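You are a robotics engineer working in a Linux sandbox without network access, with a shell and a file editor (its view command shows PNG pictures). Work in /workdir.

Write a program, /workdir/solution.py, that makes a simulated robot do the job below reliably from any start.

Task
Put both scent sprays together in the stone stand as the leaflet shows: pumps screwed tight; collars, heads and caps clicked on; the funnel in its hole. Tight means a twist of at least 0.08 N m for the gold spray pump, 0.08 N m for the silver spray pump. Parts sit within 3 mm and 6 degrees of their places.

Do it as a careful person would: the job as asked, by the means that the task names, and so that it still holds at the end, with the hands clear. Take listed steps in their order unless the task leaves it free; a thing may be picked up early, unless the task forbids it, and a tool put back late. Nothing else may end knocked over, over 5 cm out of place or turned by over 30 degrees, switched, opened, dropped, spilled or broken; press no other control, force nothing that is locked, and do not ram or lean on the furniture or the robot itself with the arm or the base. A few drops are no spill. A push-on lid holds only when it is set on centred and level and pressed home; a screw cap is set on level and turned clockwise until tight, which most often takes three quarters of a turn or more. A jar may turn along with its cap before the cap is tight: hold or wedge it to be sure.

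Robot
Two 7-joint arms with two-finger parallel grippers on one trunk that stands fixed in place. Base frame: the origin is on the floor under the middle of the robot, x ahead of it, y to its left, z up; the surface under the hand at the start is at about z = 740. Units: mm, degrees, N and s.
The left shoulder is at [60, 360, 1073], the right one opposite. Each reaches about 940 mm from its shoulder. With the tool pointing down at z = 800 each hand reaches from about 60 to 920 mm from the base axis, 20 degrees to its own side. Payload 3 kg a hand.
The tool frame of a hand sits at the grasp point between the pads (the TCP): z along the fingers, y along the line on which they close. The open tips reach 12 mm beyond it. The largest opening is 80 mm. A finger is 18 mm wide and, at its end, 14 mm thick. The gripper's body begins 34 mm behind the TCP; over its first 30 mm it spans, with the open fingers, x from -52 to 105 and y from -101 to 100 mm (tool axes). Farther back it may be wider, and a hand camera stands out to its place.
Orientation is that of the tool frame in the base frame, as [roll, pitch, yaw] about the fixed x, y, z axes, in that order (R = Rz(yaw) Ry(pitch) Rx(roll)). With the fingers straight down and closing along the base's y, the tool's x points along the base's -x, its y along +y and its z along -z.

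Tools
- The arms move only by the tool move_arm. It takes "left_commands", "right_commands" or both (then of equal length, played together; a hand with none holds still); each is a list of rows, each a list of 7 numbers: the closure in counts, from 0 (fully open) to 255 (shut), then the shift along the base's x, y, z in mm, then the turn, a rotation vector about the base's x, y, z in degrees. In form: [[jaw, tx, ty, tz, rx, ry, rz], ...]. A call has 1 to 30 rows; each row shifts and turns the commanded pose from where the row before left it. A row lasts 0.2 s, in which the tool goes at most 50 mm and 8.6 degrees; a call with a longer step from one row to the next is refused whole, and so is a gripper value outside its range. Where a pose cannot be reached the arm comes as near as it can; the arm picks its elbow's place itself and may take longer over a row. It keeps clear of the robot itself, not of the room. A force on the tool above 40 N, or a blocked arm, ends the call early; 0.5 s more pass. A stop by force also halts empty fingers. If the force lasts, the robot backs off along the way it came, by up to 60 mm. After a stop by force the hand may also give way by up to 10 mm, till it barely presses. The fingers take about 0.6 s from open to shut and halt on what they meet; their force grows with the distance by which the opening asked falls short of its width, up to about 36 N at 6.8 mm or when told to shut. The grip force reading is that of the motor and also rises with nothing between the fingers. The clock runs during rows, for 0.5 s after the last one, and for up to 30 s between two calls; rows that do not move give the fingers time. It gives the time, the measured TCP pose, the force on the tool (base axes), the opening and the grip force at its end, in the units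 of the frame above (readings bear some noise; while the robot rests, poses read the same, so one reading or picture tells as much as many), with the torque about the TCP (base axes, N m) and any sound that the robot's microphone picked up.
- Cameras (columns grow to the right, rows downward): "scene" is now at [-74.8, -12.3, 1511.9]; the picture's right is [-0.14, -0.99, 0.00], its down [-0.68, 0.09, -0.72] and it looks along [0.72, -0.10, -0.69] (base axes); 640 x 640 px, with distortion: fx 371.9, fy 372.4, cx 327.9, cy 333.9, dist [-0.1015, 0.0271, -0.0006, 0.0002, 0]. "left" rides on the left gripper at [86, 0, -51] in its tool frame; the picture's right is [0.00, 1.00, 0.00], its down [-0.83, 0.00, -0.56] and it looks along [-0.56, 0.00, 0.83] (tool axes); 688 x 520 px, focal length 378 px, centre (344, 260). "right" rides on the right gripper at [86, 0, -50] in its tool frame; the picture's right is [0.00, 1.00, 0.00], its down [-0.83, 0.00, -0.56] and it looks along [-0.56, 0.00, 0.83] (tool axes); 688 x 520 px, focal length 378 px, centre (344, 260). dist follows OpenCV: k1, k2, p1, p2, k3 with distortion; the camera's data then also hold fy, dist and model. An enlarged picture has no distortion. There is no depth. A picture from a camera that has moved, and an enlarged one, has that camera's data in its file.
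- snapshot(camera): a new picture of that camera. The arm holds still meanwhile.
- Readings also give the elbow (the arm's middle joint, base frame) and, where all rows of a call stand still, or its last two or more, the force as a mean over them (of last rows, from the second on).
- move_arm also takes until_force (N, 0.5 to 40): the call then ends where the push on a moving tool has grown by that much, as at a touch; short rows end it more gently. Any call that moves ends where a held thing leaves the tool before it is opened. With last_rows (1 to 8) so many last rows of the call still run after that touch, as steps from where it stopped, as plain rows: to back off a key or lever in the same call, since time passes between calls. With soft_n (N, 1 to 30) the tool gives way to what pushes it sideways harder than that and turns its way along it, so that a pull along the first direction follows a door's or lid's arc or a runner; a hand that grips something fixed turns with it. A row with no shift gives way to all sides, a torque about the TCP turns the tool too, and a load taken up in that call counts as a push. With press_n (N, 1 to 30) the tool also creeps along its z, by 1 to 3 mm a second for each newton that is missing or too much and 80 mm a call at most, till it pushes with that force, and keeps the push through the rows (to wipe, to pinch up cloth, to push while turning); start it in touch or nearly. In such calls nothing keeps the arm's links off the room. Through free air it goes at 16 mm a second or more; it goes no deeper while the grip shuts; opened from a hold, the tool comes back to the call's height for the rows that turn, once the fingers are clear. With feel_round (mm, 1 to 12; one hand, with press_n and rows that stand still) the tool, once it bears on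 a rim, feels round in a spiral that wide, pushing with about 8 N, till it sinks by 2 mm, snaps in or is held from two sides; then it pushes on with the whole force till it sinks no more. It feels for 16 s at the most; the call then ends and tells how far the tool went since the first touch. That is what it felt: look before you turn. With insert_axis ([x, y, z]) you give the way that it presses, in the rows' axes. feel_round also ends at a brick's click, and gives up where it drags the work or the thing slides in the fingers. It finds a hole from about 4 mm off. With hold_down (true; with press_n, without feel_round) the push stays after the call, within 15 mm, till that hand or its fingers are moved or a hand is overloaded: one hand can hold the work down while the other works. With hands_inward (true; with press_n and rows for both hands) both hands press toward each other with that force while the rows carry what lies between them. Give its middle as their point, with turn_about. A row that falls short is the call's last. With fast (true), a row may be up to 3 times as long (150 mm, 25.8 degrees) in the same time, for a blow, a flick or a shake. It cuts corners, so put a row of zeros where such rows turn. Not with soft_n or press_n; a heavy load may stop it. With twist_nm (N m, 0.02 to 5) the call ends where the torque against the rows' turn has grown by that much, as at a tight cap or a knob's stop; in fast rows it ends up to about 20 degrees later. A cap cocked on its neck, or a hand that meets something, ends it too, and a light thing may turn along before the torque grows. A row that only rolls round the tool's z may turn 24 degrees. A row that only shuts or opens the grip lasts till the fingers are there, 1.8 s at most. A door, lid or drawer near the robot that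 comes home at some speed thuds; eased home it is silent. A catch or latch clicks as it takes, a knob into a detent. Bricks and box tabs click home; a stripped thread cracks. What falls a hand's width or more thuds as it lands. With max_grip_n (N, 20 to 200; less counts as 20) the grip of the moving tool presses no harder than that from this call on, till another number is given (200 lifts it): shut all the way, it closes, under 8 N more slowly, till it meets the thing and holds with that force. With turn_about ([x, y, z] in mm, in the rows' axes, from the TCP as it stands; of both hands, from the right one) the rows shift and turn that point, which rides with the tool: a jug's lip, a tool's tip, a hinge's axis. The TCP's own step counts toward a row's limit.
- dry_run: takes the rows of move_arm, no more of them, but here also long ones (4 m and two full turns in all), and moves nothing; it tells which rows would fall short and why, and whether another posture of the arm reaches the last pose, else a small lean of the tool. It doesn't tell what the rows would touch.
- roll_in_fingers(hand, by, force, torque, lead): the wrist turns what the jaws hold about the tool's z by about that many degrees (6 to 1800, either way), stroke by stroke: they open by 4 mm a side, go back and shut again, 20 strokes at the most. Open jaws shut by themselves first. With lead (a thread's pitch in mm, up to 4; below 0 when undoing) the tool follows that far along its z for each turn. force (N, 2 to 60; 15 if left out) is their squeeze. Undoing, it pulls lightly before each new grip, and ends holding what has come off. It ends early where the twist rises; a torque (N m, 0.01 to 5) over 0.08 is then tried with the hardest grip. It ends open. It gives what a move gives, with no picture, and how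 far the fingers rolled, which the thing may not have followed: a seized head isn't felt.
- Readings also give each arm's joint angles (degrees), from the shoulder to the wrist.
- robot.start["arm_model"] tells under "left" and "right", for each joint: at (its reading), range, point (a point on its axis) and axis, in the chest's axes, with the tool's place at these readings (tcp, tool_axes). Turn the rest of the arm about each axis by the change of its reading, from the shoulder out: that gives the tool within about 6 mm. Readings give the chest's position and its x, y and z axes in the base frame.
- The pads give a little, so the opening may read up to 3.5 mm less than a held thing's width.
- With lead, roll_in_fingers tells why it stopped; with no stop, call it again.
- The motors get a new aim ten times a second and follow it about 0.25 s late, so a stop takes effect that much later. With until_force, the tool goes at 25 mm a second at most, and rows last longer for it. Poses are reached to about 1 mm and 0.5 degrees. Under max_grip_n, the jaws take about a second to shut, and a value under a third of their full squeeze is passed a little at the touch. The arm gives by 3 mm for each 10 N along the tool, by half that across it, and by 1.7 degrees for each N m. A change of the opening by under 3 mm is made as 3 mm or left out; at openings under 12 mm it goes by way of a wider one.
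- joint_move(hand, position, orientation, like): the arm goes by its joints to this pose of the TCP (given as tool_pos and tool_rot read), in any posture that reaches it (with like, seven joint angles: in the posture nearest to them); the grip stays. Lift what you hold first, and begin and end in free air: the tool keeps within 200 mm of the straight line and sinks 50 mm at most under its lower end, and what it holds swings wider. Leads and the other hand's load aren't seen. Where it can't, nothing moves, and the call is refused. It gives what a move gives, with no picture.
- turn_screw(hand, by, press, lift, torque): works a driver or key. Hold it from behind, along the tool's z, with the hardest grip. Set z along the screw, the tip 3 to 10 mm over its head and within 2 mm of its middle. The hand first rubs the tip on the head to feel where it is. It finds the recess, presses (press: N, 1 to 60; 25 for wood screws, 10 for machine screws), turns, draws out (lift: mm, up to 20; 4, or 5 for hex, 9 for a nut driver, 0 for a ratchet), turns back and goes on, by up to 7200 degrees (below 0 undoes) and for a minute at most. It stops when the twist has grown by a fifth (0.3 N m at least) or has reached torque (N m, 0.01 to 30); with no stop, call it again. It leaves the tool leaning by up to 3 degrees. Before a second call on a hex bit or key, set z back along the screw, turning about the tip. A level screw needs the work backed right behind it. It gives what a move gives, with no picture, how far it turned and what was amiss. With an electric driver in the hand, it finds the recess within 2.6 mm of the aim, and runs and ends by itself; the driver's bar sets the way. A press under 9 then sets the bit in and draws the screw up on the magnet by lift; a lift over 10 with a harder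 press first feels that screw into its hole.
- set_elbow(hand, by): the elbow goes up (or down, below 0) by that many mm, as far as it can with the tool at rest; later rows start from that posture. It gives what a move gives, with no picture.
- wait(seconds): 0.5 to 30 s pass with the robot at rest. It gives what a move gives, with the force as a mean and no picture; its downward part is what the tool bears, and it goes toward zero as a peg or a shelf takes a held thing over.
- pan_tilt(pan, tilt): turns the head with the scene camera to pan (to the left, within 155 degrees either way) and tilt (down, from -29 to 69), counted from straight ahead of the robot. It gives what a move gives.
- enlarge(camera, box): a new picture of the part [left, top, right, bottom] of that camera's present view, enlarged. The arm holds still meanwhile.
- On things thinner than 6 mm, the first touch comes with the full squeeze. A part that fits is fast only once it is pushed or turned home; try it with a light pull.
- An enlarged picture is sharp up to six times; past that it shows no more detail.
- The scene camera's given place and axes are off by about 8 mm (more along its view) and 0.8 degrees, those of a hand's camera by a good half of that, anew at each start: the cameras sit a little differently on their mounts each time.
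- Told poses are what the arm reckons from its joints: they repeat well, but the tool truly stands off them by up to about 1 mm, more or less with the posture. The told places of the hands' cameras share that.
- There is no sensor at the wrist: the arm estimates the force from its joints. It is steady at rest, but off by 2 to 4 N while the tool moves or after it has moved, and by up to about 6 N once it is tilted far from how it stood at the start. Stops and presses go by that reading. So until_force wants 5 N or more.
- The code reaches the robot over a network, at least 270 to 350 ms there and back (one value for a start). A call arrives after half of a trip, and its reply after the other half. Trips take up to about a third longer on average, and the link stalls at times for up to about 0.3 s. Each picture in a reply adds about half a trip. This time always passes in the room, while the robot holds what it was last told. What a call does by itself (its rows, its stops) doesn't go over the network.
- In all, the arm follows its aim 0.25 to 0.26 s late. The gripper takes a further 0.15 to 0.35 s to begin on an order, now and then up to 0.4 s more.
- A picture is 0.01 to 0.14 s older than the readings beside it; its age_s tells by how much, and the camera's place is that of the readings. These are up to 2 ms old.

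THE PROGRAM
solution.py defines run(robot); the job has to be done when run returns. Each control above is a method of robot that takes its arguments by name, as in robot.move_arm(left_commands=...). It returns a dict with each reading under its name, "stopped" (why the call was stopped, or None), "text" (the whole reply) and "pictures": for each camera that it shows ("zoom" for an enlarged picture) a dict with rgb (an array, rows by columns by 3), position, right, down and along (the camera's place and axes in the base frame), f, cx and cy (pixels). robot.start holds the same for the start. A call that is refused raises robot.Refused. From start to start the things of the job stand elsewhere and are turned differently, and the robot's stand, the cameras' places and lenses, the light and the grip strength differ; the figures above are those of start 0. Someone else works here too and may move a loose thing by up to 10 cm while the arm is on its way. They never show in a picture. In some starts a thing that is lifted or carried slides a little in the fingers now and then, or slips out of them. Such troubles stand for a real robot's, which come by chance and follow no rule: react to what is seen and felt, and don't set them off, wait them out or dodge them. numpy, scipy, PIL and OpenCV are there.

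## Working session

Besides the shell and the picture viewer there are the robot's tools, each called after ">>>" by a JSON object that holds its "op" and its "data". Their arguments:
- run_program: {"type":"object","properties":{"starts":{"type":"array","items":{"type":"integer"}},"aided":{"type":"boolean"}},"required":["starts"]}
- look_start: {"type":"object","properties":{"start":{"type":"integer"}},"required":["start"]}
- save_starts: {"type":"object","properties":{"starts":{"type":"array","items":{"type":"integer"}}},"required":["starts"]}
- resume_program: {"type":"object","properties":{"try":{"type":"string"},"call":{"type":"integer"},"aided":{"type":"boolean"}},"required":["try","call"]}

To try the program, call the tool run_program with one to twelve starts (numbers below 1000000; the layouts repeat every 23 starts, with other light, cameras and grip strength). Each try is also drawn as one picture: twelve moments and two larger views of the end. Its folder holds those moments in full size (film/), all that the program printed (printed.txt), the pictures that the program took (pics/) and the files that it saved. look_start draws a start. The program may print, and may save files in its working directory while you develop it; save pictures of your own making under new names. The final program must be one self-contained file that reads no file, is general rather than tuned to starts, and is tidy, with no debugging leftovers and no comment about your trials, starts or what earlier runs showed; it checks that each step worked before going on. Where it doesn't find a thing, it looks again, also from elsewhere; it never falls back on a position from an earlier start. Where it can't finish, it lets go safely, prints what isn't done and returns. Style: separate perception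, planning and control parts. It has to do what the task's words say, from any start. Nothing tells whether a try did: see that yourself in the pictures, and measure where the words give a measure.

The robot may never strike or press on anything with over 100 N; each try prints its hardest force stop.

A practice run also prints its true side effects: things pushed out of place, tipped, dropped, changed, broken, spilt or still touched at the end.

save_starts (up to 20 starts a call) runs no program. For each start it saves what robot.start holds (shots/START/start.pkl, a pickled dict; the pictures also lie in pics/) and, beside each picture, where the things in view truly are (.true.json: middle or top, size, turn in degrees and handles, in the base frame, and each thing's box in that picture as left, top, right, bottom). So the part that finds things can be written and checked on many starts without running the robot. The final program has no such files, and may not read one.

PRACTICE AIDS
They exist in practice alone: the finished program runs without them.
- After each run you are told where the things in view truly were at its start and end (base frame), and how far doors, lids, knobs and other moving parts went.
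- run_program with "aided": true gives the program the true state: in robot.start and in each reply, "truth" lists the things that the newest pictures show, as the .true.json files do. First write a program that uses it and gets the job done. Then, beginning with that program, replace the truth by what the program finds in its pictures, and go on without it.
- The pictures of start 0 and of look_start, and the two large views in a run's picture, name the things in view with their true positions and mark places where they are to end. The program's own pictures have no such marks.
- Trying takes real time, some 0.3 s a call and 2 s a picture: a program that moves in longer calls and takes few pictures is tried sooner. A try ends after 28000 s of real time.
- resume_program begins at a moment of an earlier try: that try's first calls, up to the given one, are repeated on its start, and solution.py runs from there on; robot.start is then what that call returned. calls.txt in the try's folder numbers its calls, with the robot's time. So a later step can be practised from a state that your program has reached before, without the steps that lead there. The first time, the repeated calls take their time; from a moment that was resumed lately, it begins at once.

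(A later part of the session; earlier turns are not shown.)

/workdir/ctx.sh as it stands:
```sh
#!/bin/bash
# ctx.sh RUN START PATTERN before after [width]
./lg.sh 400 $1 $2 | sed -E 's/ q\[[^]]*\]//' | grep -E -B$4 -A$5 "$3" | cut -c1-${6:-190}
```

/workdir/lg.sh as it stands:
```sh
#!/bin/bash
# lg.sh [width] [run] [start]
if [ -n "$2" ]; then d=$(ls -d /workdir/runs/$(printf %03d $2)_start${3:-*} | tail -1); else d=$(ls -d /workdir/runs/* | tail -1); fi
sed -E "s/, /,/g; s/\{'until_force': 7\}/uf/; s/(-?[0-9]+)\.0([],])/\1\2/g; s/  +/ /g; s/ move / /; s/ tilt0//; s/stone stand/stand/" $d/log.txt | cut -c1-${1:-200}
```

>>> {"op": "run_program", "data": {"starts": [16,17,18,19,8,34,37,32], "aided": true}}

```text
start 16: the program ran to its end; ended at 923 s after 532 calls; force stops 0; side effects: none; picture: runs/028_start16/film.png
truly, at the start (base frame, mm): stone stand middle [708.0, -31.0, 753.0], turned 174.0 degrees; pink flacon middle [656.0, 360.0, 777.0], turned -153.0 degrees; blue flacon middle [617.0, 65.0, 777.0], turned -83.0 degrees; little funnel middle [735.0, -225.0, 800.0], turned -90.0 degrees; gold spray pump middle [706.0, 175.0, 751.0], turned 70.0 degrees; gold collar middle [757.0, 267.0, 747.0], turned -22.0 degrees; gold spray head middle [648.0, 199.0, 748.0], turned 99.0 degrees; red flacon cap middle [675.0, -214.0, 758.0], turned -26.0 degrees; silver spray pump middle [510.0, -157.0, 751.0], turned -33.0 degrees; silver collar middle [771.0, 57.0, 747.0], turned 114.0 degrees; silver spray head middle [540.0, 130.0, 748.0], turned 42.0 degrees; blue flacon cap middle [552.0, -70.0, 758.0], turned -136.0 degrees
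truly, at the end (base frame, mm): stone stand middle [709.0, -31.0, 753.0], turned 174.0 degrees; pink flacon middle [761.0, -37.0, 785.0], turned -96.0 degrees; blue flacon middle [692.0, -29.0, 785.0], turned -6.0 degrees; little funnel middle [640.0, -24.0, 768.0], turned -79.0 degrees; gold spray pump middle [761.0, -37.0, 798.0], turned -89.0 degrees; gold collar middle [761.0, -37.0, 818.0], turned 11.0 degrees; gold spray head middle [761.0, -37.0, 835.0], turned 151.0 degrees; red flacon cap middle [761.0, -37.0, 833.0], turned 17.0 degrees; silver spray pump middle [692.0, -29.0, 798.0], turned -30.0 degrees; silver collar middle [692.0, -29.0, 818.0], turned 114.0 degrees; silver spray head middle [692.0, -29.0, 835.0], turned 35.0 degrees; blue flacon cap middle [692.0, -29.0, 833.0], turned 164.0 degrees
blue cap: it slipped out of the fingers
Both sprays are put together.

start 17: the program ran to its end; ended at 937 s after 539 calls; force stops 1, the hardest at 51 N; side effects: none; picture: runs/028_start17/film.png
truly, at the start (base frame, mm): stone stand middle [730.0, 135.0, 753.0], turned 86.0 degrees; pink flacon middle [707.0, 369.0, 777.0], turned 179.0 degrees; blue flacon middle [784.0, 279.0, 777.0], turned -27.0 degrees; little funnel middle [785.0, -175.0, 800.0], turned -90.0 degrees; gold spray pump middle [546.0, 87.0, 751.0], turned -163.0 degrees; gold collar middle [605.0, 443.0, 747.0], turned 155.0 degrees; gold spray head middle [593.0, 304.0, 748.0], turned -117.0 degrees; red flacon cap middle [585.0, -144.0, 758.0], turned -165.0 degrees; silver spray pump middle [627.0, -214.0, 751.0], turned 4.0 degrees; silver collar middle [852.0, 305.0, 747.0], turned -165.0 degrees; silver spray head middle [829.0, 207.0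, 748.0], turned 176.0 degrees; blue flacon cap middle [648.0, -32.0, 758.0], turned -22.0 degrees
truly, at the end (base frame, mm): stone stand middle [731.0, 135.0, 753.0], turned 86.0 degrees; pink flacon middle [728.0, 83.0, 785.0], turned 176.0 degrees; blue flacon middle [733.0, 152.0, 785.0], turned -94.0 degrees; little funnel middle [736.0, 205.0, 768.0], turned -136.0 degrees; red flacon cap middle [728.0, 83.0, 833.0], turned -150.0 degrees; silver collar middle [733.0, 152.0, 818.0], turned 148.0 degrees; blue flacon cap middle [733.0, 152.0, 833.0], turned -7.0 degrees
Both sprays are put together.

start 18: the program ran to its end; ended at 1011 s after 525 calls; force stops 0; side effects: none; picture: runs/028_start18/film.png
truly, at the start (base frame, mm): stone stand middle [670.0, 48.0, 753.0], turned 93.0 degrees; pink flacon middle [810.0, 129.0, 777.0], turned 169.0 degrees; blue flacon middle [794.0, 218.0, 777.0], turned 44.0 degrees; little funnel middle [785.0, -275.0, 800.0], turned -90.0 degrees; gold spray pump middle [651.0, -148.0, 751.0], turned -59.0 degrees; gold collar middle [631.0, 198.0, 747.0], turned -176.0 degrees; gold spray head middle [643.0, -268.0, 748.0], turned -46.0 degrees; red flacon cap middle [582.0, -3.0, 758.0], turned 125.0 degrees; silver spray pump middle [892.0, -191.0, 751.0], turned 179.0 degrees; silver collar middle [572.0, 249.0, 747.0], turned -97.0 degrees; silver spray head middle [695.0, 239.0, 748.0], turned 139.0 degrees; blue flacon cap middle [824.0, -84.0, 758.0], turned -47.0 degrees
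truly, at the end (base frame, mm): stone stand middle [671.0, 47.0, 753.0], turned 93.0 degrees; pink flacon middle [674.0, -5.0, 785.0], turned 93.0 degrees; blue flacon middle [671.0, 65.0, 785.0], turned 3.0 degrees; little funnel middle [668.0, 117.0, 768.0], turned -103.0 degrees; gold spray pump middle [674.0, -5.0, 798.0], turned 105.0 degrees; gold collar middle [674.0, -5.0, 818.0], turned 169.0 degrees; gold spray head middle [674.0, -5.0, 835.0], turned -30.0 degrees; red flacon cap middle [674.0, -5.0, 833.0], turned 78.0 degrees; silver spray pump middle [671.0, 65.0, 798.0], turned -105.0 degrees; silver collar middle [671.0, 65.0, 818.0], turned -113.0 degrees; silver spray head middle [671.0, 65.0, 835.0], turned 124.0 degrees; blue flacon cap middle [671.0, 65.0, 833.0], turned -17.0 degrees
Both sprays are put together.

start 19: the program ran to its end; ended at 1383 s after 699 calls; force stops 0; side effects: none; picture: runs/028_start19/film.png
truly, at the start (base frame, mm): stone stand middle [511.0, 151.0, 753.0], turned 170.0 degrees; pink flacon middle [696.0, -67.0, 777.0], turned 145.0 degrees; blue flacon middle [770.0, 100.0, 777.0], turned 70.0 degrees; little funnel middle [735.0, -275.0, 800.0], turned -90.0 degrees; gold spray pump middle [497.0, -117.0, 751.0], turned -2.0 degrees; gold collar middle [508.0, -46.0, 747.0], turned -4.0 degrees; gold spray head middle [545.0, -252.0, 748.0], turned -82.0 degrees; red flacon cap middle [663.0, 3.0, 758.0], turned -66.0 degrees; silver spray pump middle [641.0, -255.0, 751.0], turned 169.0 degrees; silver collar middle [826.0, 367.0, 747.0], turned 95.0 degrees; silver spray head middle [599.0, 321.0, 748.0], turned 93.0 degrees; blue flacon cap middle [617.0, -67.0, 758.0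], turned 106.0 degrees; scent spray leaflet middle [962.0, 91.0, 873.0], turned -93.0 degrees
truly, at the end (base frame, mm): stone stand middle [513.0, 149.0, 753.0], turned 171.0 degrees; pink flacon middle [564.0, 141.0, 785.0], turned 171.0 degrees; blue flacon middle [495.0, 152.0, 785.0], turned 171.0 degrees; little funnel middle [444.0, 161.0, 768.0], turned -59.0 degrees; gold collar middle [564.0, 141.0, 818.0], turned -16.0 degrees; red flacon cap middle [564.0, 141.0, 833.0], turned -61.0 degrees; silver spray pump middle [495.0, 152.0, 798.0], turned -28.0 degrees; silver collar middle [495.0, 152.0, 818.0], turned 17.0 degrees; silver spray head middle [495.0, 152.0, 835.0], turned 64.0 degrees; blue flacon cap middle [495.0, 152.0, 833.0], turned 107.0 degrees
Both sprays are put together.

start 8: the program ran to its end; ended at 946 s after 532 calls; force stops 0; side effects: none; picture: runs/028_start8/film.png
truly, at the start (base frame, mm): stone stand middle [711.0, 71.0, 753.0], turned 171.0 degrees; pink flacon middle [596.0, 232.0, 777.0], turned 72.0 degrees; blue flacon middle [733.0, 296.0, 777.0], turned 102.0 degrees; little funnel middle [735.0, -225.0, 800.0], turned -90.0 degrees; gold spray pump middle [518.0, 71.0, 751.0], turned -146.0 degrees; gold collar middle [438.0, 232.0, 747.0], turned 109.0 degrees; gold spray head middle [518.0, 284.0, 748.0], turned 38.0 degrees; red flacon cap middle [626.0, -237.0, 758.0], turned 92.0 degrees; silver spray pump middle [567.0, -45.0, 751.0], turned -103.0 degrees; silver collar middle [790.0, 233.0, 747.0], turned -36.0 degrees; silver spray head middle [738.0, 164.0, 748.0], turned -110.0 degrees; blue flacon cap middle [780.0, -71.0, 758.0], turned -5.0 degrees
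truly, at the end (base frame, mm): stone stand middle [712.0, 71.0, 753.0], turned 170.0 degrees; pink flacon middle [763.0, 61.0, 785.0], turned -100.0 degrees; blue flacon middle [694.0, 73.0, 785.0], turned 171.0 degrees; little funnel middle [643.0, 82.0, 768.0], turned -56.0 degrees; gold spray pump middle [763.0, 61.0, 798.0], turned -90.0 degrees; gold collar middle [763.0, 61.0, 818.0], turned -12.0 degrees; gold spray head middle [763.0, 61.0, 835.0], turned 130.0 degrees; red flacon cap middle [763.0, 61.0, 833.0], turned 106.0 degrees; silver spray pump middle [694.0, 73.0, 798.0], turned 90.0 degrees; silver collar middle [694.0, 73.0, 818.0], turned -67.0 degrees; silver spray head middle [694.0, 73.0, 835.0], turned -125.0 degrees; blue flacon cap middle [694.0, 73.0, 833.0], turned 27.0 degrees
pink flacon: it slipped out of the fingers
Both sprays are put together.

start 34: the program ran to its end; ended at 2470 s after 1321 calls; force stops 0; side effects: none; picture: runs/028_start34/film.png
truly, at the start (base frame, mm): stone stand middle [719.0, 83.0, 753.0], turned -82.0 degrees; pink flacon middle [822.0, 185.0, 777.0], turned -41.0 degrees; blue flacon middle [839.0, 297.0, 777.0], turned -100.0 degrees; little funnel middle [785.0, -225.0, 800.0], turned -90.0 degrees; gold spray pump middle [834.0, -23.0, 751.0], turned -102.0 degrees; gold collar middle [513.0, 283.0, 747.0], turned 141.0 degrees; gold spray head middle [638.0, 135.0, 748.0], turned -151.0 degrees; red flacon cap middle [682.0, -138.0, 758.0], turned 139.0 degrees; silver spray pump middle [588.0, -3.0, 751.0], turned 111.0 degrees; silver collar middle [693.0, 274.0, 747.0], turned 173.0 degrees; silver spray head middle [518.0, -54.0, 748.0], turned 67.0 degrees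; blue flacon cap middle [718.0, -221.0, 758.0], turned -159.0 degrees
truly, at the end (base frame, mm): stone stand middle [719.0, 83.0, 753.0], turned -82.0 degrees; pink flacon middle [712.0, 134.0, 785.0], turned -82.0 degrees; blue flacon middle [722.0, 65.0, 785.0], turned -82.0 degrees; little funnel middle [785.0, -225.0, 800.0], turned -90.0 degrees; gold spray pump middle [712.0, 134.0, 798.0], turned -75.0 degrees; gold collar middle [712.0, 134.0, 818.0], turned -141.0 degrees; gold spray head middle [712.0, 134.0, 835.0], turned 143.0 degrees; red flacon cap middle [682.0, -138.0, 758.0], turned 139.0 degrees; silver spray pump middle [722.0, 65.0, 798.0], turned 45.0 degrees; silver collar middle [722.0, 65.0, 818.0], turned 169.0 degrees; silver spray head middle [725.0, 60.0, 840.0], turned 88.0 degrees; blue flacon cap middle [718.0, -221.0, 758.0], turned -159.0 degrees
silver head: it isn't on its seat
silver head: it isn't on its seat
silver head: it isn't on its seat
silver head: it isn't on its seat
silver head: it isn't on its seat
silver head: it isn't on its seat
silver head: it isn't on its seat
silver head: it isn't on its seat
silver head: it isn't on its seat
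silver head: it isn't on its seat
silver head: it isn't on its seat
silver head: it isn't on its seat
silver head: it isn't on its seat
silver head: it isn't on its seat
Not done: silver head, red cap, blue cap, funnel

start 37: the program ran to its end; ended at 141 s after 93 calls; force stops 0; side effects: none; picture: runs/028_start37/film.png
truly, at the start (base frame, mm): stone stand middle [633.0, 63.0, 753.0], turned -171.0 degrees; pink flacon middle [684.0, 333.0, 777.0], turned 98.0 degrees; blue flacon middle [910.0, 430.0, 777.0], turned 28.0 degrees; little funnel middle [785.0, -125.0, 800.0], turned -90.0 degrees; gold spray pump middle [808.0, 265.0, 751.0], turned 52.0 degrees; gold collar middle [592.0, 262.0, 747.0], turned -132.0 degrees; gold spray head middle [533.0, 268.0, 748.0], turned -129.0 degrees; red flacon cap middle [496.0, -14.0, 758.0], turned -73.0 degrees; silver spray pump middle [653.0, -75.0, 751.0], turned 93.0 degrees; silver collar middle [476.0, 356.0, 747.0], turned -125.0 degrees; silver spray head middle [688.0, -121.0, 748.0], turned -89.0 degrees; blue flacon cap middle [706.0, -40.0, 758.0], turned 48.0 degrees
truly, at the end (base frame, mm): stone stand middle [633.0, 63.0, 753.0], turned -171.0 degrees; pink flacon middle [684.0, 71.0, 785.0], turned 99.0 degrees; blue flacon middle [910.0, 430.0, 777.0], turned 28.0 degrees; little funnel middle [785.0, -125.0, 800.0], turned -90.0 degrees; gold spray pump middle [808.0, 265.0, 751.0], turned 52.0 degrees; gold collar middle [592.0, 262.0, 747.0], turned -132.0 degrees; gold spray head middle [533.0, 268.0, 748.0], turned -129.0 degrees; red flacon cap middle [496.0, -14.0, 758.0], turned -73.0 degrees; silver spray pump middle [653.0, -75.0, 751.0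], turned 93.0 degrees; silver collar middle [476.0, 356.0, 747.0], turned -125.0 degrees; silver spray head middle [688.0, -121.0, 748.0], turned -89.0 degrees; blue flacon cap middle [706.0, -40.0, 758.0], turned 48.0 degrees
blue flacon: there is no room for the hand
blue flacon: there is no room for the hand
blue flacon: there is no room for the hand
blue flacon: there is no room for the hand
blue flacon: there is no room for the hand
blue flacon: there is no room for the hand
blue flacon: there is no room for the hand
blue flacon: there is no room for the hand
blue flacon: there is no room for the hand
blue flacon: there is no room for the hand
blue flacon: there is no room for the hand
blue flacon: there is no room for the hand
blue flacon: there is no room for the hand
blue flacon: there is no room for the hand
blue flacon: there is no room for the hand
blue flacon: there is no room for the hand
blue flacon: there is no room for the hand
Not done: blue flacon, gold pump, silver pump, gold collar, silver collar, gold head, silver head, red cap, blue cap, funnel

start 32: the program ran to its end; ended at 1012 s after 552 calls; force stops 0; side effects: none; picture: runs/028_start32/film.png
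truly, at the start (base frame, mm): stone stand middle [719.0, 164.0, 753.0], turned 25.0 degrees; pink flacon middle [714.0, 43.0, 777.0], turned -74.0 degrees; blue flacon middle [671.0, 349.0, 777.0], turned 81.0 degrees; little funnel middle [785.0, -275.0, 800.0], turned -90.0 degrees; gold spray pump middle [705.0, -147.0, 751.0], turned 111.0 degrees; gold collar middle [748.0, 339.0, 747.0], turned -106.0 degrees; gold spray head middle [600.0, -72.0, 748.0], turned 13.0 degrees; red flacon cap middle [702.0, -56.0, 758.0], turned 8.0 degrees; silver spray pump middle [767.0, -83.0, 751.0], turned -107.0 degrees; silver collar middle [537.0, 135.0, 747.0], turned -3.0 degrees; silver spray head middle [619.0, 1.0, 748.0], turned 12.0 degrees; blue flacon cap middle [546.0, -334.0, 758.0], turned 153.0 degrees
truly, at the end (base frame, mm): stone stand middle [719.0, 163.0, 753.0], turned 25.0 degrees; pink flacon middle [673.0, 141.0, 785.0], turned -65.0 degrees; blue flacon middle [736.0, 171.0, 785.0], turned -64.0 degrees; little funnel middle [783.0, 193.0, 768.0], turned 105.0 degrees; gold collar middle [673.0, 141.0, 818.0], turned -121.0 degrees; red flacon cap middle [673.0, 141.0, 833.0], turned -8.0 degrees; silver collar middle [736.0, 171.0, 818.0], turned -5.0 degrees; blue flacon cap middle [736.0, 171.0, 833.0], turned 153.0 degrees
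Both sprays are put together.
```

```bash
cd /workdir && ./lg.sh 400 28 34 | sed -E 's/ q\[[^]]*\]//' | awk '/plan silver head/{c++} c>=1' | head -90 | cut -c1-230
```

```text
plan silver head: left seat slant 0.0 o[ 0. 0. 13.75] c0.7 start [518. -53.1 753.7 -90. -0. ] end [721.3 66.3 840.1 -75. -0. ] 
plan red cap: left seat slant 15.0 o[ 6.92 0. 28.84] c0.0 start [ 682. -137.5 769.6 -45. 15. ] end [710.6 136.2 843. -60. 15. ] (1.5s)
plan blue cap: right seat slant 15.0 o[ 7.96 0. 32.7 ] c0.7 start [ 717.6 -221.6 773.6 30. 15. ] end [720.8 65.7 847. 45. 15. ] (1.2s)
plan funnel: right seat slant 30.0 o[14.87 0. 28.76] c0.1 start [ 783.2 -227.1 814.8 60. 30. ] end [728.6 13.4 782.7 75. 30. ] (2.8s)
== boxed_in ['gold pump'] (12.1s)
== approach gold pump 
plan gold pump: right away slant 30.0 o[2.5 0. 7.33] c1.7 start [836.9 -1.6 758. 30. 30. ] end [ 401.1 -121.1 758.1 135. 30. ] (1.5s)
 [78] l 10x j0 [-49.1,368.4,10,0.9,-8.3,9.9] -> [380.1,518.4,1050] F[0.3,-0.4,-0.3] w80.0 
 [83] r 19x j0 [456.8,517.7,-222.2,4.9,-28.7,39.8] -> [835.5,-1.4,828.2] F[0.2,-1.6,-0.1] w80.0 
 recog v21 ['gold pump'] a345 -> 0.58 gold pump [825.3,-58.4,750.2] lean 90.2 hd 78.4 T[834,-23] [740,761] tilt90 
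 track gold pump v22 s0.62 moved 0.95 [825.8,-58.1,749.6] lean 90.2 hd 78.2 T[834,-23] [740,761] tilt90 
 [87] r 1x j113 [0,0,0,0,0,0] -> [835.7,-2.1,828.1] F[0.6,-1.3,-1] w45.0 
 [89] r 3x j113 [0.5,-0.9,-46.2,0.1,-0.2,0.1] -> [837.1,-2.9,782] F[1.2,-1.9,-0.6] w45.0 
 [91] r 7x j113 [-0.9,-0.1,-25,0.1,-0.2,0] uf -> [836.2,-3.5,756.3] F[-0.5,-1.6,-0.4] w45.0 
 track gold pump v23 s0.65 moved 1.09 [825.5,-58.6,749.8] lean 90.0 hd 77.2 T[834,-23] [740,761] tilt90 
 [93] r 1x j113 [0.3,-0.1,0.6,0.1,0.2,0.1] uf -> [836.2,-3.5,757.3] F[-0.3,-2,-1.7] w45.0 
 track gold pump v24 s0.66 moved 0.13 [825.5,-58.6,749.7] lean 90.0 hd 77.2 T[834,-23] [740,761] tilt90 
 [96] r 1x j255 [0,0,0,0,0,0] -> [835.9,-3.1,757] F[0.8,-2,-1.3] w22.8 
 taken o[ 35.41 -41.85 -12.31] 
== set_down right gold pump 
 [98] r 5x j255 [0,0,65.1,0,0,0] -> [836.7,-3.3,821.8] F[0.6,-0.7,-2.2] w22.8 
 [102] r 15x j255 [-435.6,-117.8,0.3,-0.2,-0.1,105] -> [401.2,-122.1,822.1] F[0.9,1.6,-0.8] w22.8 
 [108] r 26x j255 [0,0,-65.7,0,0,0] uf -> [401.6,-121.4,757.3] F[1.8,0.7,0.5] w22.8 STOP UF 
 [110] r 1x j150 [0,0,0,0,0,0] -> [401.6,-121.4,757.3] F[1.8,0.9,0.1] w32.8 
 [112] r 3x j150 [0,0,23.3,0,0,0] -> [401.4,-121.6,780.7] F[-0.6,1,-0.6] w32.8 
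 [113] r 1x j255 [0,0,0,0,0,0] -> [401.5,-121.7,780.6] F[-0.9,1,-1.1] w0.0 
 [115] r 1x j150 [0,0,0,0,0,0] -> [401.6,-121.7,780.6] F[-0.8,0.9,-1] w33.0 
 [116] r 1x j150 [0,0,10.3,0,0,0] -> [401.4,-121.9,790.4] F[1.8,-0.3,-0.3] w33.0 
 [121] r 22x j0 [-21.4,-398.1,259.6,-19.8,10.2,-145.4] -> [379.4,-520,1050.4] F[0.1,-0.5,-0.8] w80.0 
 [127] join r {'position': [380,-520,1050],'orientation': [180,0,np.float64(170.0)],'like': [-27,-33,0,154,0,59,-17]} -> [380.6,-519.6,1049.7] F[1.2,0.7,-1.2] w80.0 
== approach pink flacon 
plan pink flacon: left seat slant 15.0 o[12.81 0. 50.81] c0.0 start [821.7 187.1 792.2 -40.8 15. ] end [710.9 136.3 799.8 -81.5 15. ] 
 [133] l 15x j0 [441.6,-331.3,-191.2,-4.1,-14.2,-50.5] -> [820.7,188.4,860] F[-0.4,-0.1,-2.1] w80.0 
 recog v26 ['pink flacon'] a3342 -> 0.70 pink flacon [821.8,184,739.7] lean 0.0 hd 48.9 T[822,185] [740,814] 
 track pink flacon v27 s0.70 moved 0.52 [822,183.8,739.3] lean 0.0 hd 48.9 T[822,185] [740,814] 
 [138] l 1x j99 [0,0,0,0,0,0] -> [820.9,187.3,860.1] F[-0.6,0.1,-2] w49.0 
 [140] l 2x j99 [0.5,-3,-24.8,-0.1,-0,-0.3] -> [821.7,184.7,835.5] F[-0.4,0.2,-0.3] w49.0 
 [143] l 11x j99 [-0.3,-0.4,-43.8,0.3,0.1,0.3] uf -> [821.3,184.5,791.4] F[0.2,1.2,-0.9] w49.0 
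 track pink flacon v28 s0.72 moved 0.76 [822.3,183.8,740] lean 0.0 hd 49.5 T[822,185] [740,814] 
 [146] l 1x j255 [0,0,0,0,0,0] -> [821.3,184.5,791.4] F[0.2,1,-0.9] w34.0 
 taken o[12.08 -0.06 50.02] 
== deliver left pink flacon
plan pink flacon: left seat slant 14.9 o[12.08 -0.06 50.02] c0.0 start None end [710.9 136.7 798.8 -81.8 14.9] 
 [148] l 3x j255 [0,0,41.5,0,0,0] -> [821.1,184.3,832.4] F[0.1,-0.3,-1.5] w34.0 
 [150] l 6x j255 [-110.2,-47.6,0.5,0,0,-41] -> [710.9,137.2,833.2] F[-0.4,0.8,-0.6] w34.0 
 track stand v29 s0.65 moved 2.16 [718.6,81.9,739.5] lean 0.0 hd -81.6 T[719,83] [740,766] 
 held pink flacon v30 s0.64 True o[12.58 -0.02 49.81] slant 14.6 spin -0.0 T[711,137] [782,856] 
== line_up left pink flacon -81.5 21 0.5
 [153] l 4x j255 [0.1,-3.4,-13.4,0.2,0.3,0.5] uf -> [711.1,133.4,819.3] F[-1.2,1.9,-0.8] w34.0 
 held pink flacon v31 s0.67 True o[12.53 -0.08 49.8 ] slant 14.3 spin -0.1 T[711,134] [768,842] tilt1 
 seat v31 s0.70 [0.66 0.66 0.66 0.7 ] True goal [710.92 134.08 747.23] miss [ 0.05 -0.95 20.72] lean 0.2 
 [155] l 1x j255 [-0.1,0.4,0.1,0.1,-0.1,0.1] uf -> [711.2,133.3,819.6] F[-1.2,1.7,-0.8] w34.0 
 held pink flacon v32 s0.66 True o[12.08 -0.09 50.17] slant 13.2 spin -0.2 T[711,134] [768,843] tilt1 
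 seat v32 s0.70 [0.66 0.66 0.66 0.7 ] True goal [711.01 133.96 747.43] miss [ 0.13 -1.46 20.57] lean 1.2 
 [157] l 1x j255 [-0,0.2,0.2,1.2,0.1,0.2] uf -> [711,134.1,821] F[-0.6,1.7,-1.6] w34.0 
 held pink flacon v33 s0.67 True o[12.13 -0.06 50.21] slant 13.2 spin -0.0 T[711,135] [769,844] tilt2 
 seat v33 s0.69 [0.65 0.65 0.65 0.69] True goal [711.08 134.05 748.01] miss [ 0.09 0.33 21.34] lean 0.3 
 [162] l 17x j255 [0,0,-22.8,0,0,0] uf -> [710.7,133.7,799.7] F[-1.4,-0.8,2.9] w34.0 
 [165] l 1x j115 [0,0,0,0,0,0] -> [710.7,133.8,799.6] F[-0.1,-0.1,-1] w44.0 
 [167] l 6x j115 [0,0,42.4,0,0,0] -> [710.8,133.9,839.9] F[-0.2,-0.5,-0.6] w44.0 
 [168] l 1x j255 [0,0,0,0,0,0] -> [711,133.9,839.5] F[-0.4,-0.6,-0.3] w0.0 
 [170] l 1x j115 [0,0,0,0,0,0] -> [711,133.9,839.5] F[-0.2,-0.4,-0.3] w44.0 
== inspect left pink flacon
 seat v34 s0.75 [0.7 0.7 0.7 0.75] True goal [710.96 133.96 747.45] miss [-0.36 -0.27 0.04] lean 0.3 
 seated pink flacon v34 s0.66 True [0.07 0.47 0.45] T[711,135] [748,822] 
== approach blue flacon 
plan blue flacon: left seat slant 15.0 o[12.81 0. 50.81] c0.0 start [839. 299.7 792.3 -9.6 15. ] end [720.6 64.6 799.9 8.5 15. ] 
 [174] l 1x j115 [0,0,11.7,0,0,0] -> [710.9,134.2,851.1] F[0.5,0.4,0.5] w44.0 
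 [177] l 11x j0 [128.1,165.5,7.8,-1.3,-1.3,71.3] -> [838.1,298.4,859] F[1.1,-0.5,-0.7] w80.0 
 recog v36 ['blue flacon'] a2596 -> 0.72 blue flacon [838.6,296.1,739.5] lean 0.0 hd 80.4 T[839,297] [740,814] 
 track blue flacon v37 s0.71 moved 0.74 [839,296,738.9] lean 0.0 hd 80.6 T[839,297] [740,814] 
 [181] l 1x j99 [0,0,0,0,0,0] -> [838,298.7,859.2] F[0.9,-0.8,-0.7] w49.0 
 [183] l 2x j99 [0.3,-2.6,-24.3,-0.1,0.1,0.2] -> [838.6,296.3,834.3] F[0,-0.9,-0.8] w49.0 
 [186] l 11x j99 [-0.3,-0.2,-43,-0.1,0.1,0.2] uf -> [838.8,296.2,792.1] F[-1.6,-0.3,-0.6] w49.0 
 track blue flacon v38 s0.72 moved 1.24 [839.4,296.2,740.1] lean 0.0 hd 80.2 T[839,297] [740,814] 
 [188] l 1x j255 [0,0,0,0,0,0] -> [838.7,296.3,792.1] F[-1.5,0.2,-1] w34.0 
 taken o[12.87 -0.06 50.41] 
== deliver left blue flacon
plan blue flacon: left seat slant 15.1 o[12.87 -0.06 50.41] c0.0 start None end [720.6 64.7 799.5 9.1 15.1] 
 [191] l 7x j255 [0,0,97.4,0,0,0] -> [838.3,296.5,889.1] F[0.4,-1.1,-3] w34.0 
 [194] l 7x j255 [-117.7,-231.8,0.4,-0.1,-0.1,18.2] -> [720.9,64.5,889.9] F[1.6,-0.1,-0.6] w34.0 
 track stand v39 s0.67 moved 1.07 [718,81.7,739.3] lean 0.0 hd -81.4 T[719,83] [740,766] 
 held blue flacon v40 s0.67 True o[13.14 -0.16 50.17] slant 15.9 spin -0.5 T[722,66] [838,912] 
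== line_up left blue flacon 8.5 21 0.5
 [200] l 18x j255 [-1.3,-0.6,-69.7,0.5,-0.9,0.4] uf -> [719.8,64.7,819.8] F[0.7,-0.6,-0.4] w34.0 
 held blue flacon v41 s0.69 True o[13.16 -0.18 50.27] slant 15.0 spin -0.3 T[720,66] [768,842] tilt1 
 seat v41 s0.77 [0.66 0.73 0.73 0.77] True goal [720.83 64.16 747.56] miss [ 0.07 0.71 20.3 ] lean 0.9 
 [202] l 1x j255 [0.4,-0.2,0.4,-0.3,0.9,-0.3] uf -> [719.5,64.3,820.3] F[1.2,-1.1,-0.2] w34.0 
 held blue flacon v42 s0.72 True o[13.22 -0.19 50.24] slant 14.9 spin -0.2 T[720,65] [768,842] 
 seat v42 s0.77 [0.66 0.74 0.74 0.77] True goal [720.72 64.31 747.67] miss [-0.85 -0.23 20.68] lean 0.3 
```

```bash
cd /workdir && ./lg.sh 400 28 37 | grep -E "leaflet|plan|dry_run|blue flacon" | head -30 | cut -c1-200; echo; ./ctx.sh 28 17 "limit at" 14 6 200
```

```text
leaflet 0.76 [989.4,162.2,740.1] lean 0.0 hd 3.1 
 recog v4 ['blue flacon','blue cap'] a1464 -> 0.67 blue cap [704,-38.9,739.9] lean 0.0 hd -1.8 T[706,-40] [740,777] 
 recog v5 ['blue flacon'] a1441 -> 0.54 blue flacon [890.1,420.1,756.7] lean 89.8 hd 29.2 T[910,430] [740,814] 
plan pink flacon: left seat slant 7.5 o[ 6.46 0. 52.08] c0.0 start [682.8 334.2 792.3 -82.5 7.5] end [682.5 72.6 799.8 -80.8 7.5] 
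plan blue flacon: NONE (1.8s)
plan gold pump: left seat slant 52.5 o[44.78 0. 41.14] c0.9 start [ 792.4 246.3 755.7 -128.4 -37.6] end [682.6 77.6 825.5 -90. 52.5] 
plan silver pump: right stopover slant -90.0 o[-55.5 0. 6. ] c0.8 start [651.9 -92.9 756.4 92.5 0.2] end [380. 81.5 756.5 90. 0. ] (4.1s)
plan gold collar: left seat slant 0.0 o[ 0. 0. 19.25] c1.4 start [590.8 262.5 759.1 -60. -0. ] end [682.6 72.2 828.6 -75. -0. ] 
plan silver collar: left seat slant -7.5 o[-2.12 0. 19.11] c1.4 start [477.1 356.1 759.2 -30. -7.5] end [613.6 60.7 828.5 -75. -7.5] 
plan gold head: left seat slant 0.0 o[ 0. 0. 13.75] c0.7 start [531.8 268.6 753.6 -60. -0. ] end [682.6 72.2 840.1 -75. -0. ] 
plan silver head: right seat slant 0.0 o[ 0. 0. 13.75] c0.7 start [ 686. -119.6 753.7 30. -0. ] end [613.5 61. 840.1 75. 0. ] 
plan red cap: left seat slant 0.0 o[ 0. 0. 29.75] c0.2 start [496.6 -15.2 769.7 -90. 0. ] end [682.6 72.2 843.1 -75. -0. ] 
plan blue cap: left seat slant 7.5 o[ 4.01 0. 33.49] c0.7 start [703.8 -38.7 773.6 -45. 7.5] end [613.2 61.3 847. -45. 7.5] 
plan funnel: right seat slant -15.0 o[-5.97 0. 36.86] c0.9 start [ 778. -121.5 819.6 165. -15. ] end [558.5 53.7 787.4 165. -15. ] (2.2s)
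== boxed_in ['blue flacon'] (12.6s)
== approach blue flacon 
plan blue flacon: NONE (1.0s)
PRINT blue flacon: there is no room for the hand
== approach blue flacon 
plan blue flacon: NONE (1.0s)
PRINT blue flacon: there is no room for the hand
== approach blue flacon 
plan blue flacon: NONE 
PRINT blue flacon: there is no room for the hand
plan pink flacon: left seat slant 7.5 o[ 6.46 0. 52.08] c0.0 start [682.8 334.2 792.3 -82.5 7.5] end [682.5 72.6 799.8 -80.8 7.5] 
plan pink flacon: left seat slant 7.5 o[ 7.11 -0.06 51.75] c0.0 start None end [682.7 71.9 799.5 -80.9 7.5] 
== approach blue flacon 
plan blue flacon: NONE (1.9s)
PRINT blue flacon: there is no room for the hand
== approach blue flacon 

 [625] l 1x j255 [0.1,0.3,-0.7,0,-0.1,0.1] uf -> [727.5,82.8,849.5] F[-2.1,1,-1.7] w12.9 
 held gold head v97 s0.65 True o[ 0.82 -0.01 12.77] slant -0.5 spin 0.0 T[727,83] [836,852] 
 seat v97 s0.80 [0.71 0.8 0.8 0.72] True goal [727.4 83.13 826.28] miss [-0.37 0.42 10.46] lean 0.2 
 [628] l 1x j255 [0.2,-0.2,-0.2,0.2,-0,0.1] uf -> [727.5,82.8,849.5] F[-2.1,0.2,-1.2] w12.9 
 held gold head v98 s0.53 True o[ 0.8 -0.01 12.78] slant -0.5 spin 0.0 T[727,83] [836,852] tilt1 
 seat v98 s0.80 [0.71 0.8 0.8 0.72] True goal [727.38 83.26 826.34] miss [-0.37 0.39 10.4 ] lean 0.3 
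 [630] l 1x j255 [0.2,-0.2,-0.2,-0.3,-0.1,-0.4] uf -> [728.4,82,848.3] F[-0.6,1.3,-1.7] w12.9 
 held gold head v99 s0.65 True o[ 0.69 0.03 12.85] slant -0.4 spin 0.0 T[728,82] [835,851] tilt1 
 seat v99 s0.80 [0.71 0.8 0.8 0.71] True goal [727.19 83.56 826.33] miss [ 0.95 -0.87 9.12] lean 0.6 
 [632] l 1x j255 [-0.4,0.4,0.4,0,0.5,0.2] uf -> [727.3,82.6,849.6] F[0.3,0.6,-2.6] w12.9 
 held gold head v100 s0.55 True o[ 0.71 0.03 12.82] slant -0.5 spin 0.0 T[727,83] [836,852] 
 seat v100 s0.79 [0.71 0.79 0.79 0.71] True goal [727.14 83.18 826.56] miss [-0.22 0.1 10.22] lean 0.2 
 [636] l 9x j255 [0,0,-11.7,0,0,0] uf -> [727.6,82.5,845.9] F[-0.7,1.6,-1] w12.9 STOP UF 
 [638] l 8x j255 [0,0,0,0,0,0] {'press_n': 18} -> [729.3,82.1,843.6] F[-5.3,3.7,17] w12.9 
 [641] l 8x j255 [0,0,0,0,0,0] {'press_n': 30} -> [730.6,81.7,838.6] F[-4.1,1.2,2.1] w12.9 STOP the force on the tool passed its limit at 51 N (the readings are from after the stop) {'heard': 'snap'}
 [643] l 5x j255 [0,0,0,0,0,0] {'press_n': 2} -> [730.5,81.6,838.5] F[-3.1,1.3,2.2] w12.9 
 [645] l 1x j182 [0,0,0,0,0,0] -> [730.2,81.8,838.5] F[-1,0.7,-2.5] w22.9 
 [646] l 3x j182 [0,0,23.2,0,0,0] -> [730.6,81.5,859.1] F[-0.5,1.3,-1.6] w22.9 
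 [648] l 1x j255 [0,0,0,0,0,0] -> [730.5,81.2,859.5] F[-0.1,1.1,-1.4] w0.0 
 [649] l 1x j182 [0,0,0,0,0,0] -> [730.5,81.2,859.5] F[0.1,1.1,-1.5] w22.9 
== inspect left gold head
```

```bash
cd /workdir && ./lg.sh 400 28 34 | sed -E 's/ q\[[^]]*\]//' | awk '/== deliver (left|right) silver head/{c++} c>=1' | head -60 | cut -c1-200
```

```text
== deliver left silver head
plan silver head: left seat slant 0.0 o[ 0.27 0. 14.01] c0.0 start None end [721.5 63.1 840.9 -75. -0. ] 
 [935] l 8x j255 [0,0,110,0,0,0] -> [517.4,-53.5,865.2] F[-1,-1.5,-1.6] w12.8 
 [937] l 6x j255 [204.1,116.6,-0.7,0,0,15.1] -> [721.9,62.9,864.7] F[-0.9,-0.4,-0.2] w12.8 
 track stand v108 s0.60 moved 0.91 [719.1,82.1,740.1] lean 0.0 hd -81.9 T[719,83] [740,766] 
 held silver head v109 s0.65 True o[ 0.26 -0.02 13.64] slant -0.6 spin 0.0 T[722,63] [850,866] 
== line_up left silver head -75.0 12 1.0
 [941] l 3x j255 [-0.1,1,-11.9,0.5,0.2,-0.3] uf -> [721.7,63.8,852.6] F[-0.8,-0.9,-0.4] w12.8 
 held silver head v110 s0.48 True o[ 0.48 -0.02 13.5 ] slant -0.6 spin 0.0 T[722,64] [838,854] tilt1 
 seat v110 s0.74 [0.65 0.55 0.55 0.74] True goal [721.34 64.22 827.06] miss [ 0.18 0.19 12.05] lean 0.2 
== line_up left silver head -75.0 10 0.5
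 [943] l 1x j255 [-0.2,-0.2,-2,-0.1,-0,0.1] uf -> [721.4,63.9,850.4] F[-0.1,-0.4,-0.5] w12.8 
 held silver head v111 s0.48 True o[ 0.49 0. 13.47] slant -0.7 spin 0.0 T[722,64] [836,852] tilt1 
 seat v111 s0.74 [0.65 0.55 0.55 0.74] True goal [721.05 64.29 826.85] miss [ 0.18 0.25 10.09] lean 0.2 
 [947] l 9x j255 [0,0,-11.6,0,0,0] uf -> [722,63,848.8] F[-0.5,-0.1,-0.8] w12.6 STOP UF 
 [949] l 5x j255 [0,0,0,0,0,0] {'press_n': 8} -> [722.5,63,848.5] F[-2.9,-0.1,7.4] w12.6 
 [966] l 8x j255 [0,0,0,0,0,0] {'press_n': 10,'feel_round': 2.5} -> [724.4,61.8,848.1] F[-1.4,0.4,6.5] w12.8 {'the left tool went since the first touch': [1.7,-1.2,-0.3]}
 [968] l 8x j255 [0,0,0,0,0,0] {'press_n': 18} -> [724.4,61.2,847.7] F[-5.4,2.6,18.5] w12.8 
 [971] l 8x j255 [0,0,0,0,0,0] {'press_n': 30} -> [725.4,58.1,842.7] F[-6.9,1.1,29.3] w13.2 
 [973] l 5x j255 [0,0,0,0,0,0] {'press_n': 2} -> [724.1,61.4,842.9] F[-0.1,-0.3,2.5] w13.2 
 [974] l 1x j181 [0,0,0,0,0,0] -> [724.2,61.4,842] F[-0.7,0.9,0.3] w23.2 
 [976] l 3x j181 [0,0,22.6,0,0,0] -> [724.2,61.6,864.8] F[0.2,0.1,-0.1] w23.2 
 [978] l 1x j255 [0,0,0,0,0,0] -> [724.2,61.5,864.8] F[0.2,0.4,-0.1] w0.0 
 [979] l 1x j181 [0,0,0,0,0,0] -> [724.2,61.6,864.8] F[0.2,0.1,-0.2] w23.0 
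== inspect left silver head
 seat v112 s0.75 [0.65 0.54 0.54 0.75] True goal [722.12 64.1 826.78] miss [ 2.91 -2.33 2.59] lean 0.5 
 seated silver head v112 s0.22 False T[725,60] [828,852] tilt39 
PRINT silver head: it isn't on its seat
 [982] l 1x j181 [0,0,14.7,0,0,0] -> [724.1,61.5,879.3] F[-0.9,-0.5,-0.7] w23.0 
 [984] l 6x j0 [-104.1,-21.5,160.7,-0.4,-0.1,35] -> [619.2,40,1039.8] F[-0.2,-1.9,-0.7] w80.0 
 recog v114 ['stand'] a12305 -> 0.58 stone stand [718.9,83.4,739.6] lean 0.0 hd -81.4 T[719,83] [740,766] (5.3s)
 [995] l 14x j0 [-239.2,480,10.2,0.1,-0.4,49.9] -> [379.6,519.9,1049.8] F[-0.4,0.5,-0.8] w80.0 
 [1000] r 14x j0 [239.4,479.6,-9.7,-0,0.2,50.1] -> [619.1,-40.6,1040.6] F[0.2,0.1,-0.8] w80.0 
 recog v116 ['silver head'] a183 -> 0.28 silver head [784.7,119.4,747] lean 90.2 hd -12.9 T[725,60] [828,852] tilt39 
 [1006] r 14x j0 [-239.1,-479.4,9.4,-0.1,0.1,-50] -> [380.8,-518.4,1050] F[1,-0.8,-0.4] w80.0 
 [1010] l 10x j0 [160.4,-329.9,-9.8,0.7,-7.9,-9.7] -> [540.4,189.8,1040.3] F[-1.1,1,-0.1] w80.0 
 recog v118 ['silver head'] a305 -> 0.27 silver head [830.9,2.9,747.1] lean 90.4 hd 34.1 T[725,60] [828,852] tilt39 
 [1014] l 3x j0 [-110.4,-39.8,-0.3,0.1,15.8,-0.1] -> [429.4,149.9,1040.1] F[-0.9,-0.6,-0.7] w80.0 
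 recog v120 ['silver head'] a354 -> 0.20 silver head [859.8,28.8,746.9] lean 89.9 hd -28.1 T[725,60] [828,852] tilt39 
 [1019] l 8x j0 [230.6,180.1,-0.1,-0.6,-7.3,-10] -> [660.7,329,1040.7] F[-1.7,0.5,-1.8] w80.0 
 recog v122 ['silver head'] a433 -> 0.26 silver head [727.2,56.2,829.4] lean 0.5 hd 14.1 T[725,60] [828,852] tilt39 
 [1025] l 10x j0 [-260.7,-269,-40.7,7.1,12.2,-39.9] -> [400,61.2,999] F[0.4,-0.8,-0.2] w80.0 
 [1030] l 12x j0 [-20,458.8,51,-4.8,-13.2,60.1] -> [379.5,520,1049.4] F[-0.6,-0.5,-0.4] w80.0 
 [1035] r 12x j0 [19.2,458.4,-50,-4.5,13.2,60] -> [399.1,-61,999.3] F[1.4,0.1,-0.9] w80.0 
 [1039] r 8x j0 [140.9,-129,40.7,9.4,-20.2,-49.8] -> [539.8,-188.5,1040.5] F[0.3,0,-1.5] w80.0 
 recog v127 ['silver head'] a415 -> 0.19 silver head [840.7,154.3,747] lean 90.3 hd 64.4 T[725,60] [828,852] tilt39 
 [1044] r 3x j0 [-109.8,38.5,-0.5,-0.1,16,-0.3] -> [430,-150.6,1040.1] F[1.8,-0.5,-0.6] w80.0 
 [1049] r 10x j0 [-50,-369.4,9.9,-0.5,-7.9,-9.8] -> [380.7,-518.8,1050.3] F[1.8,0.5,-0.7] w80.0 
 [1052] l 6x j0 [140.5,-140,-49.4,-1.4,4.8,10] -> [519,380.9,1000.5] F[-0.2,-0.9,-0.8] w80.0 
 [1058] l 14x j0 [121,39.1,-40.5,-5.8,-12.5,-90.3] -> [638.9,419.1,959.6] F[-1.4,-0.3,-0.8] w80.0 
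 recog v131 ['silver head'] a581 -> 0.00 
 [1063] l 12x j0 [-258.9,100.9,90.4,4.7,8.2,80] -> [380.1,520,1049.7] F[-1.2,0.4,-2.1] w80.0 
 [1067] r 9x j0 [279.3,188.8,-10.3,-0.2,-0.1,19.9] -> [659.6,-330.9,1040.2] F[1.3,0.6,-0.3] w80.0 
 [1070] r 5x j0 [-139.6,-49.1,-40.2,0.4,5.1,-30.2] -> [520,-379.7,999.9] F[1.3,0.2,-0.6] w80.0 
 [1075] r 14x j0 [120,-40.3,-39.9,5.7,-12.3,90.3] -> [640.5,-420.7,959.8] F[-0.4,-0.2,-0.7] w80.0 
 recog v135 ['silver head'] a603 -> 0.17 silver head [795.6,420.2,747] lean 89.6 hd 6.5 T[725,60] [828,852] tilt39 
== look_on_seat silver head
 [1081] r 12x j0 [-260.5,-99.3,90.2,-4.7,8,-80.4] -> [378.9,-520.5,1049.5] F[1.5,0.6,-0.1] w80.0 
 [1086] l 15x j0 [341.5,-454.4,-157.1,0.1,-0.2,-85.2] -> [721.8,64.6,891.7] F[-1.9,0.4,-2] w80.0 
== inspect left silver head
```

```bash
cd /workdir && python3 rv.py 28:37 0,5 2 700; cat rv.py | head -30
```

```text
# replay helpers for saved views
from dv import *
import sys,cv2
def rundir(d='-'):
    return sorted(glob.glob('/workdir/runs/*'))[-1] if d=='-' else sorted(glob.glob(f'/workdir/runs/{int(str(d).split(":")[0]):03d}_start'+(str(d).split(':')+['*'])[1]))[-1]
def load(d='-'): return pickle.load(open(rundir(d)+'/views.pkl','rb'))
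class FakeArm:
    known,carrier=True,None
    def __init__(s,r): s.pose=r['tool']; s.opening=r['opening']; s.side=r['side']
    def rides_on(s,_): return False
    def hand(s): return [Thing(FINGER, s, p) for p in finger_poses(s.opening)] + [Thing(PALM, s, pose())]
def rebuild(r):
    W=World(); arm=FakeArm(r); by={i.name:i for i in W.items}
    for i in W.items:
        if i.name in r['world']:
            P,c=r['world'][i.name]; i.put(P, by[c] if c in by else (arm if c==r['side'] else None))
    rgb=cv2.imdecode(r['jpg'],1)
    v=View(dict(rgb=rgb,f=r['f'],cx=r['c'][0],cy=r['c'][1]),r['cam'],arm.hand()+W.known(),r['tint'])
    return W,by,arm,v
def sheet(V,idx,out='tmp/m.png',cols=4,w=450):
    ims=[]
    for k in idx:
        r=V[k]; W,by,arm,v=rebuild(r); fits=dict(r['fits'])
        for n,P in fits.items(): 
            if by[n].carrier is None or not by[n].known or 1: v.covers[by[n]]=P
        im=None
        for n,P in fits.items():
            vv=v.without(by[n]); 
            if im is not None: vv.rgb=np.array(im)
            im=overlay(vv,[(by[n].shape,P)],f"{k} "+list(fits)[0])
```

```bash
cd /workdir && python3 rv.py 28:34 109,110,111,112 2 640 && cp tmp/m.png tmp/m1.png && python3 rv.py 28:37 0,5 2 700
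```

```text
(no output)
```

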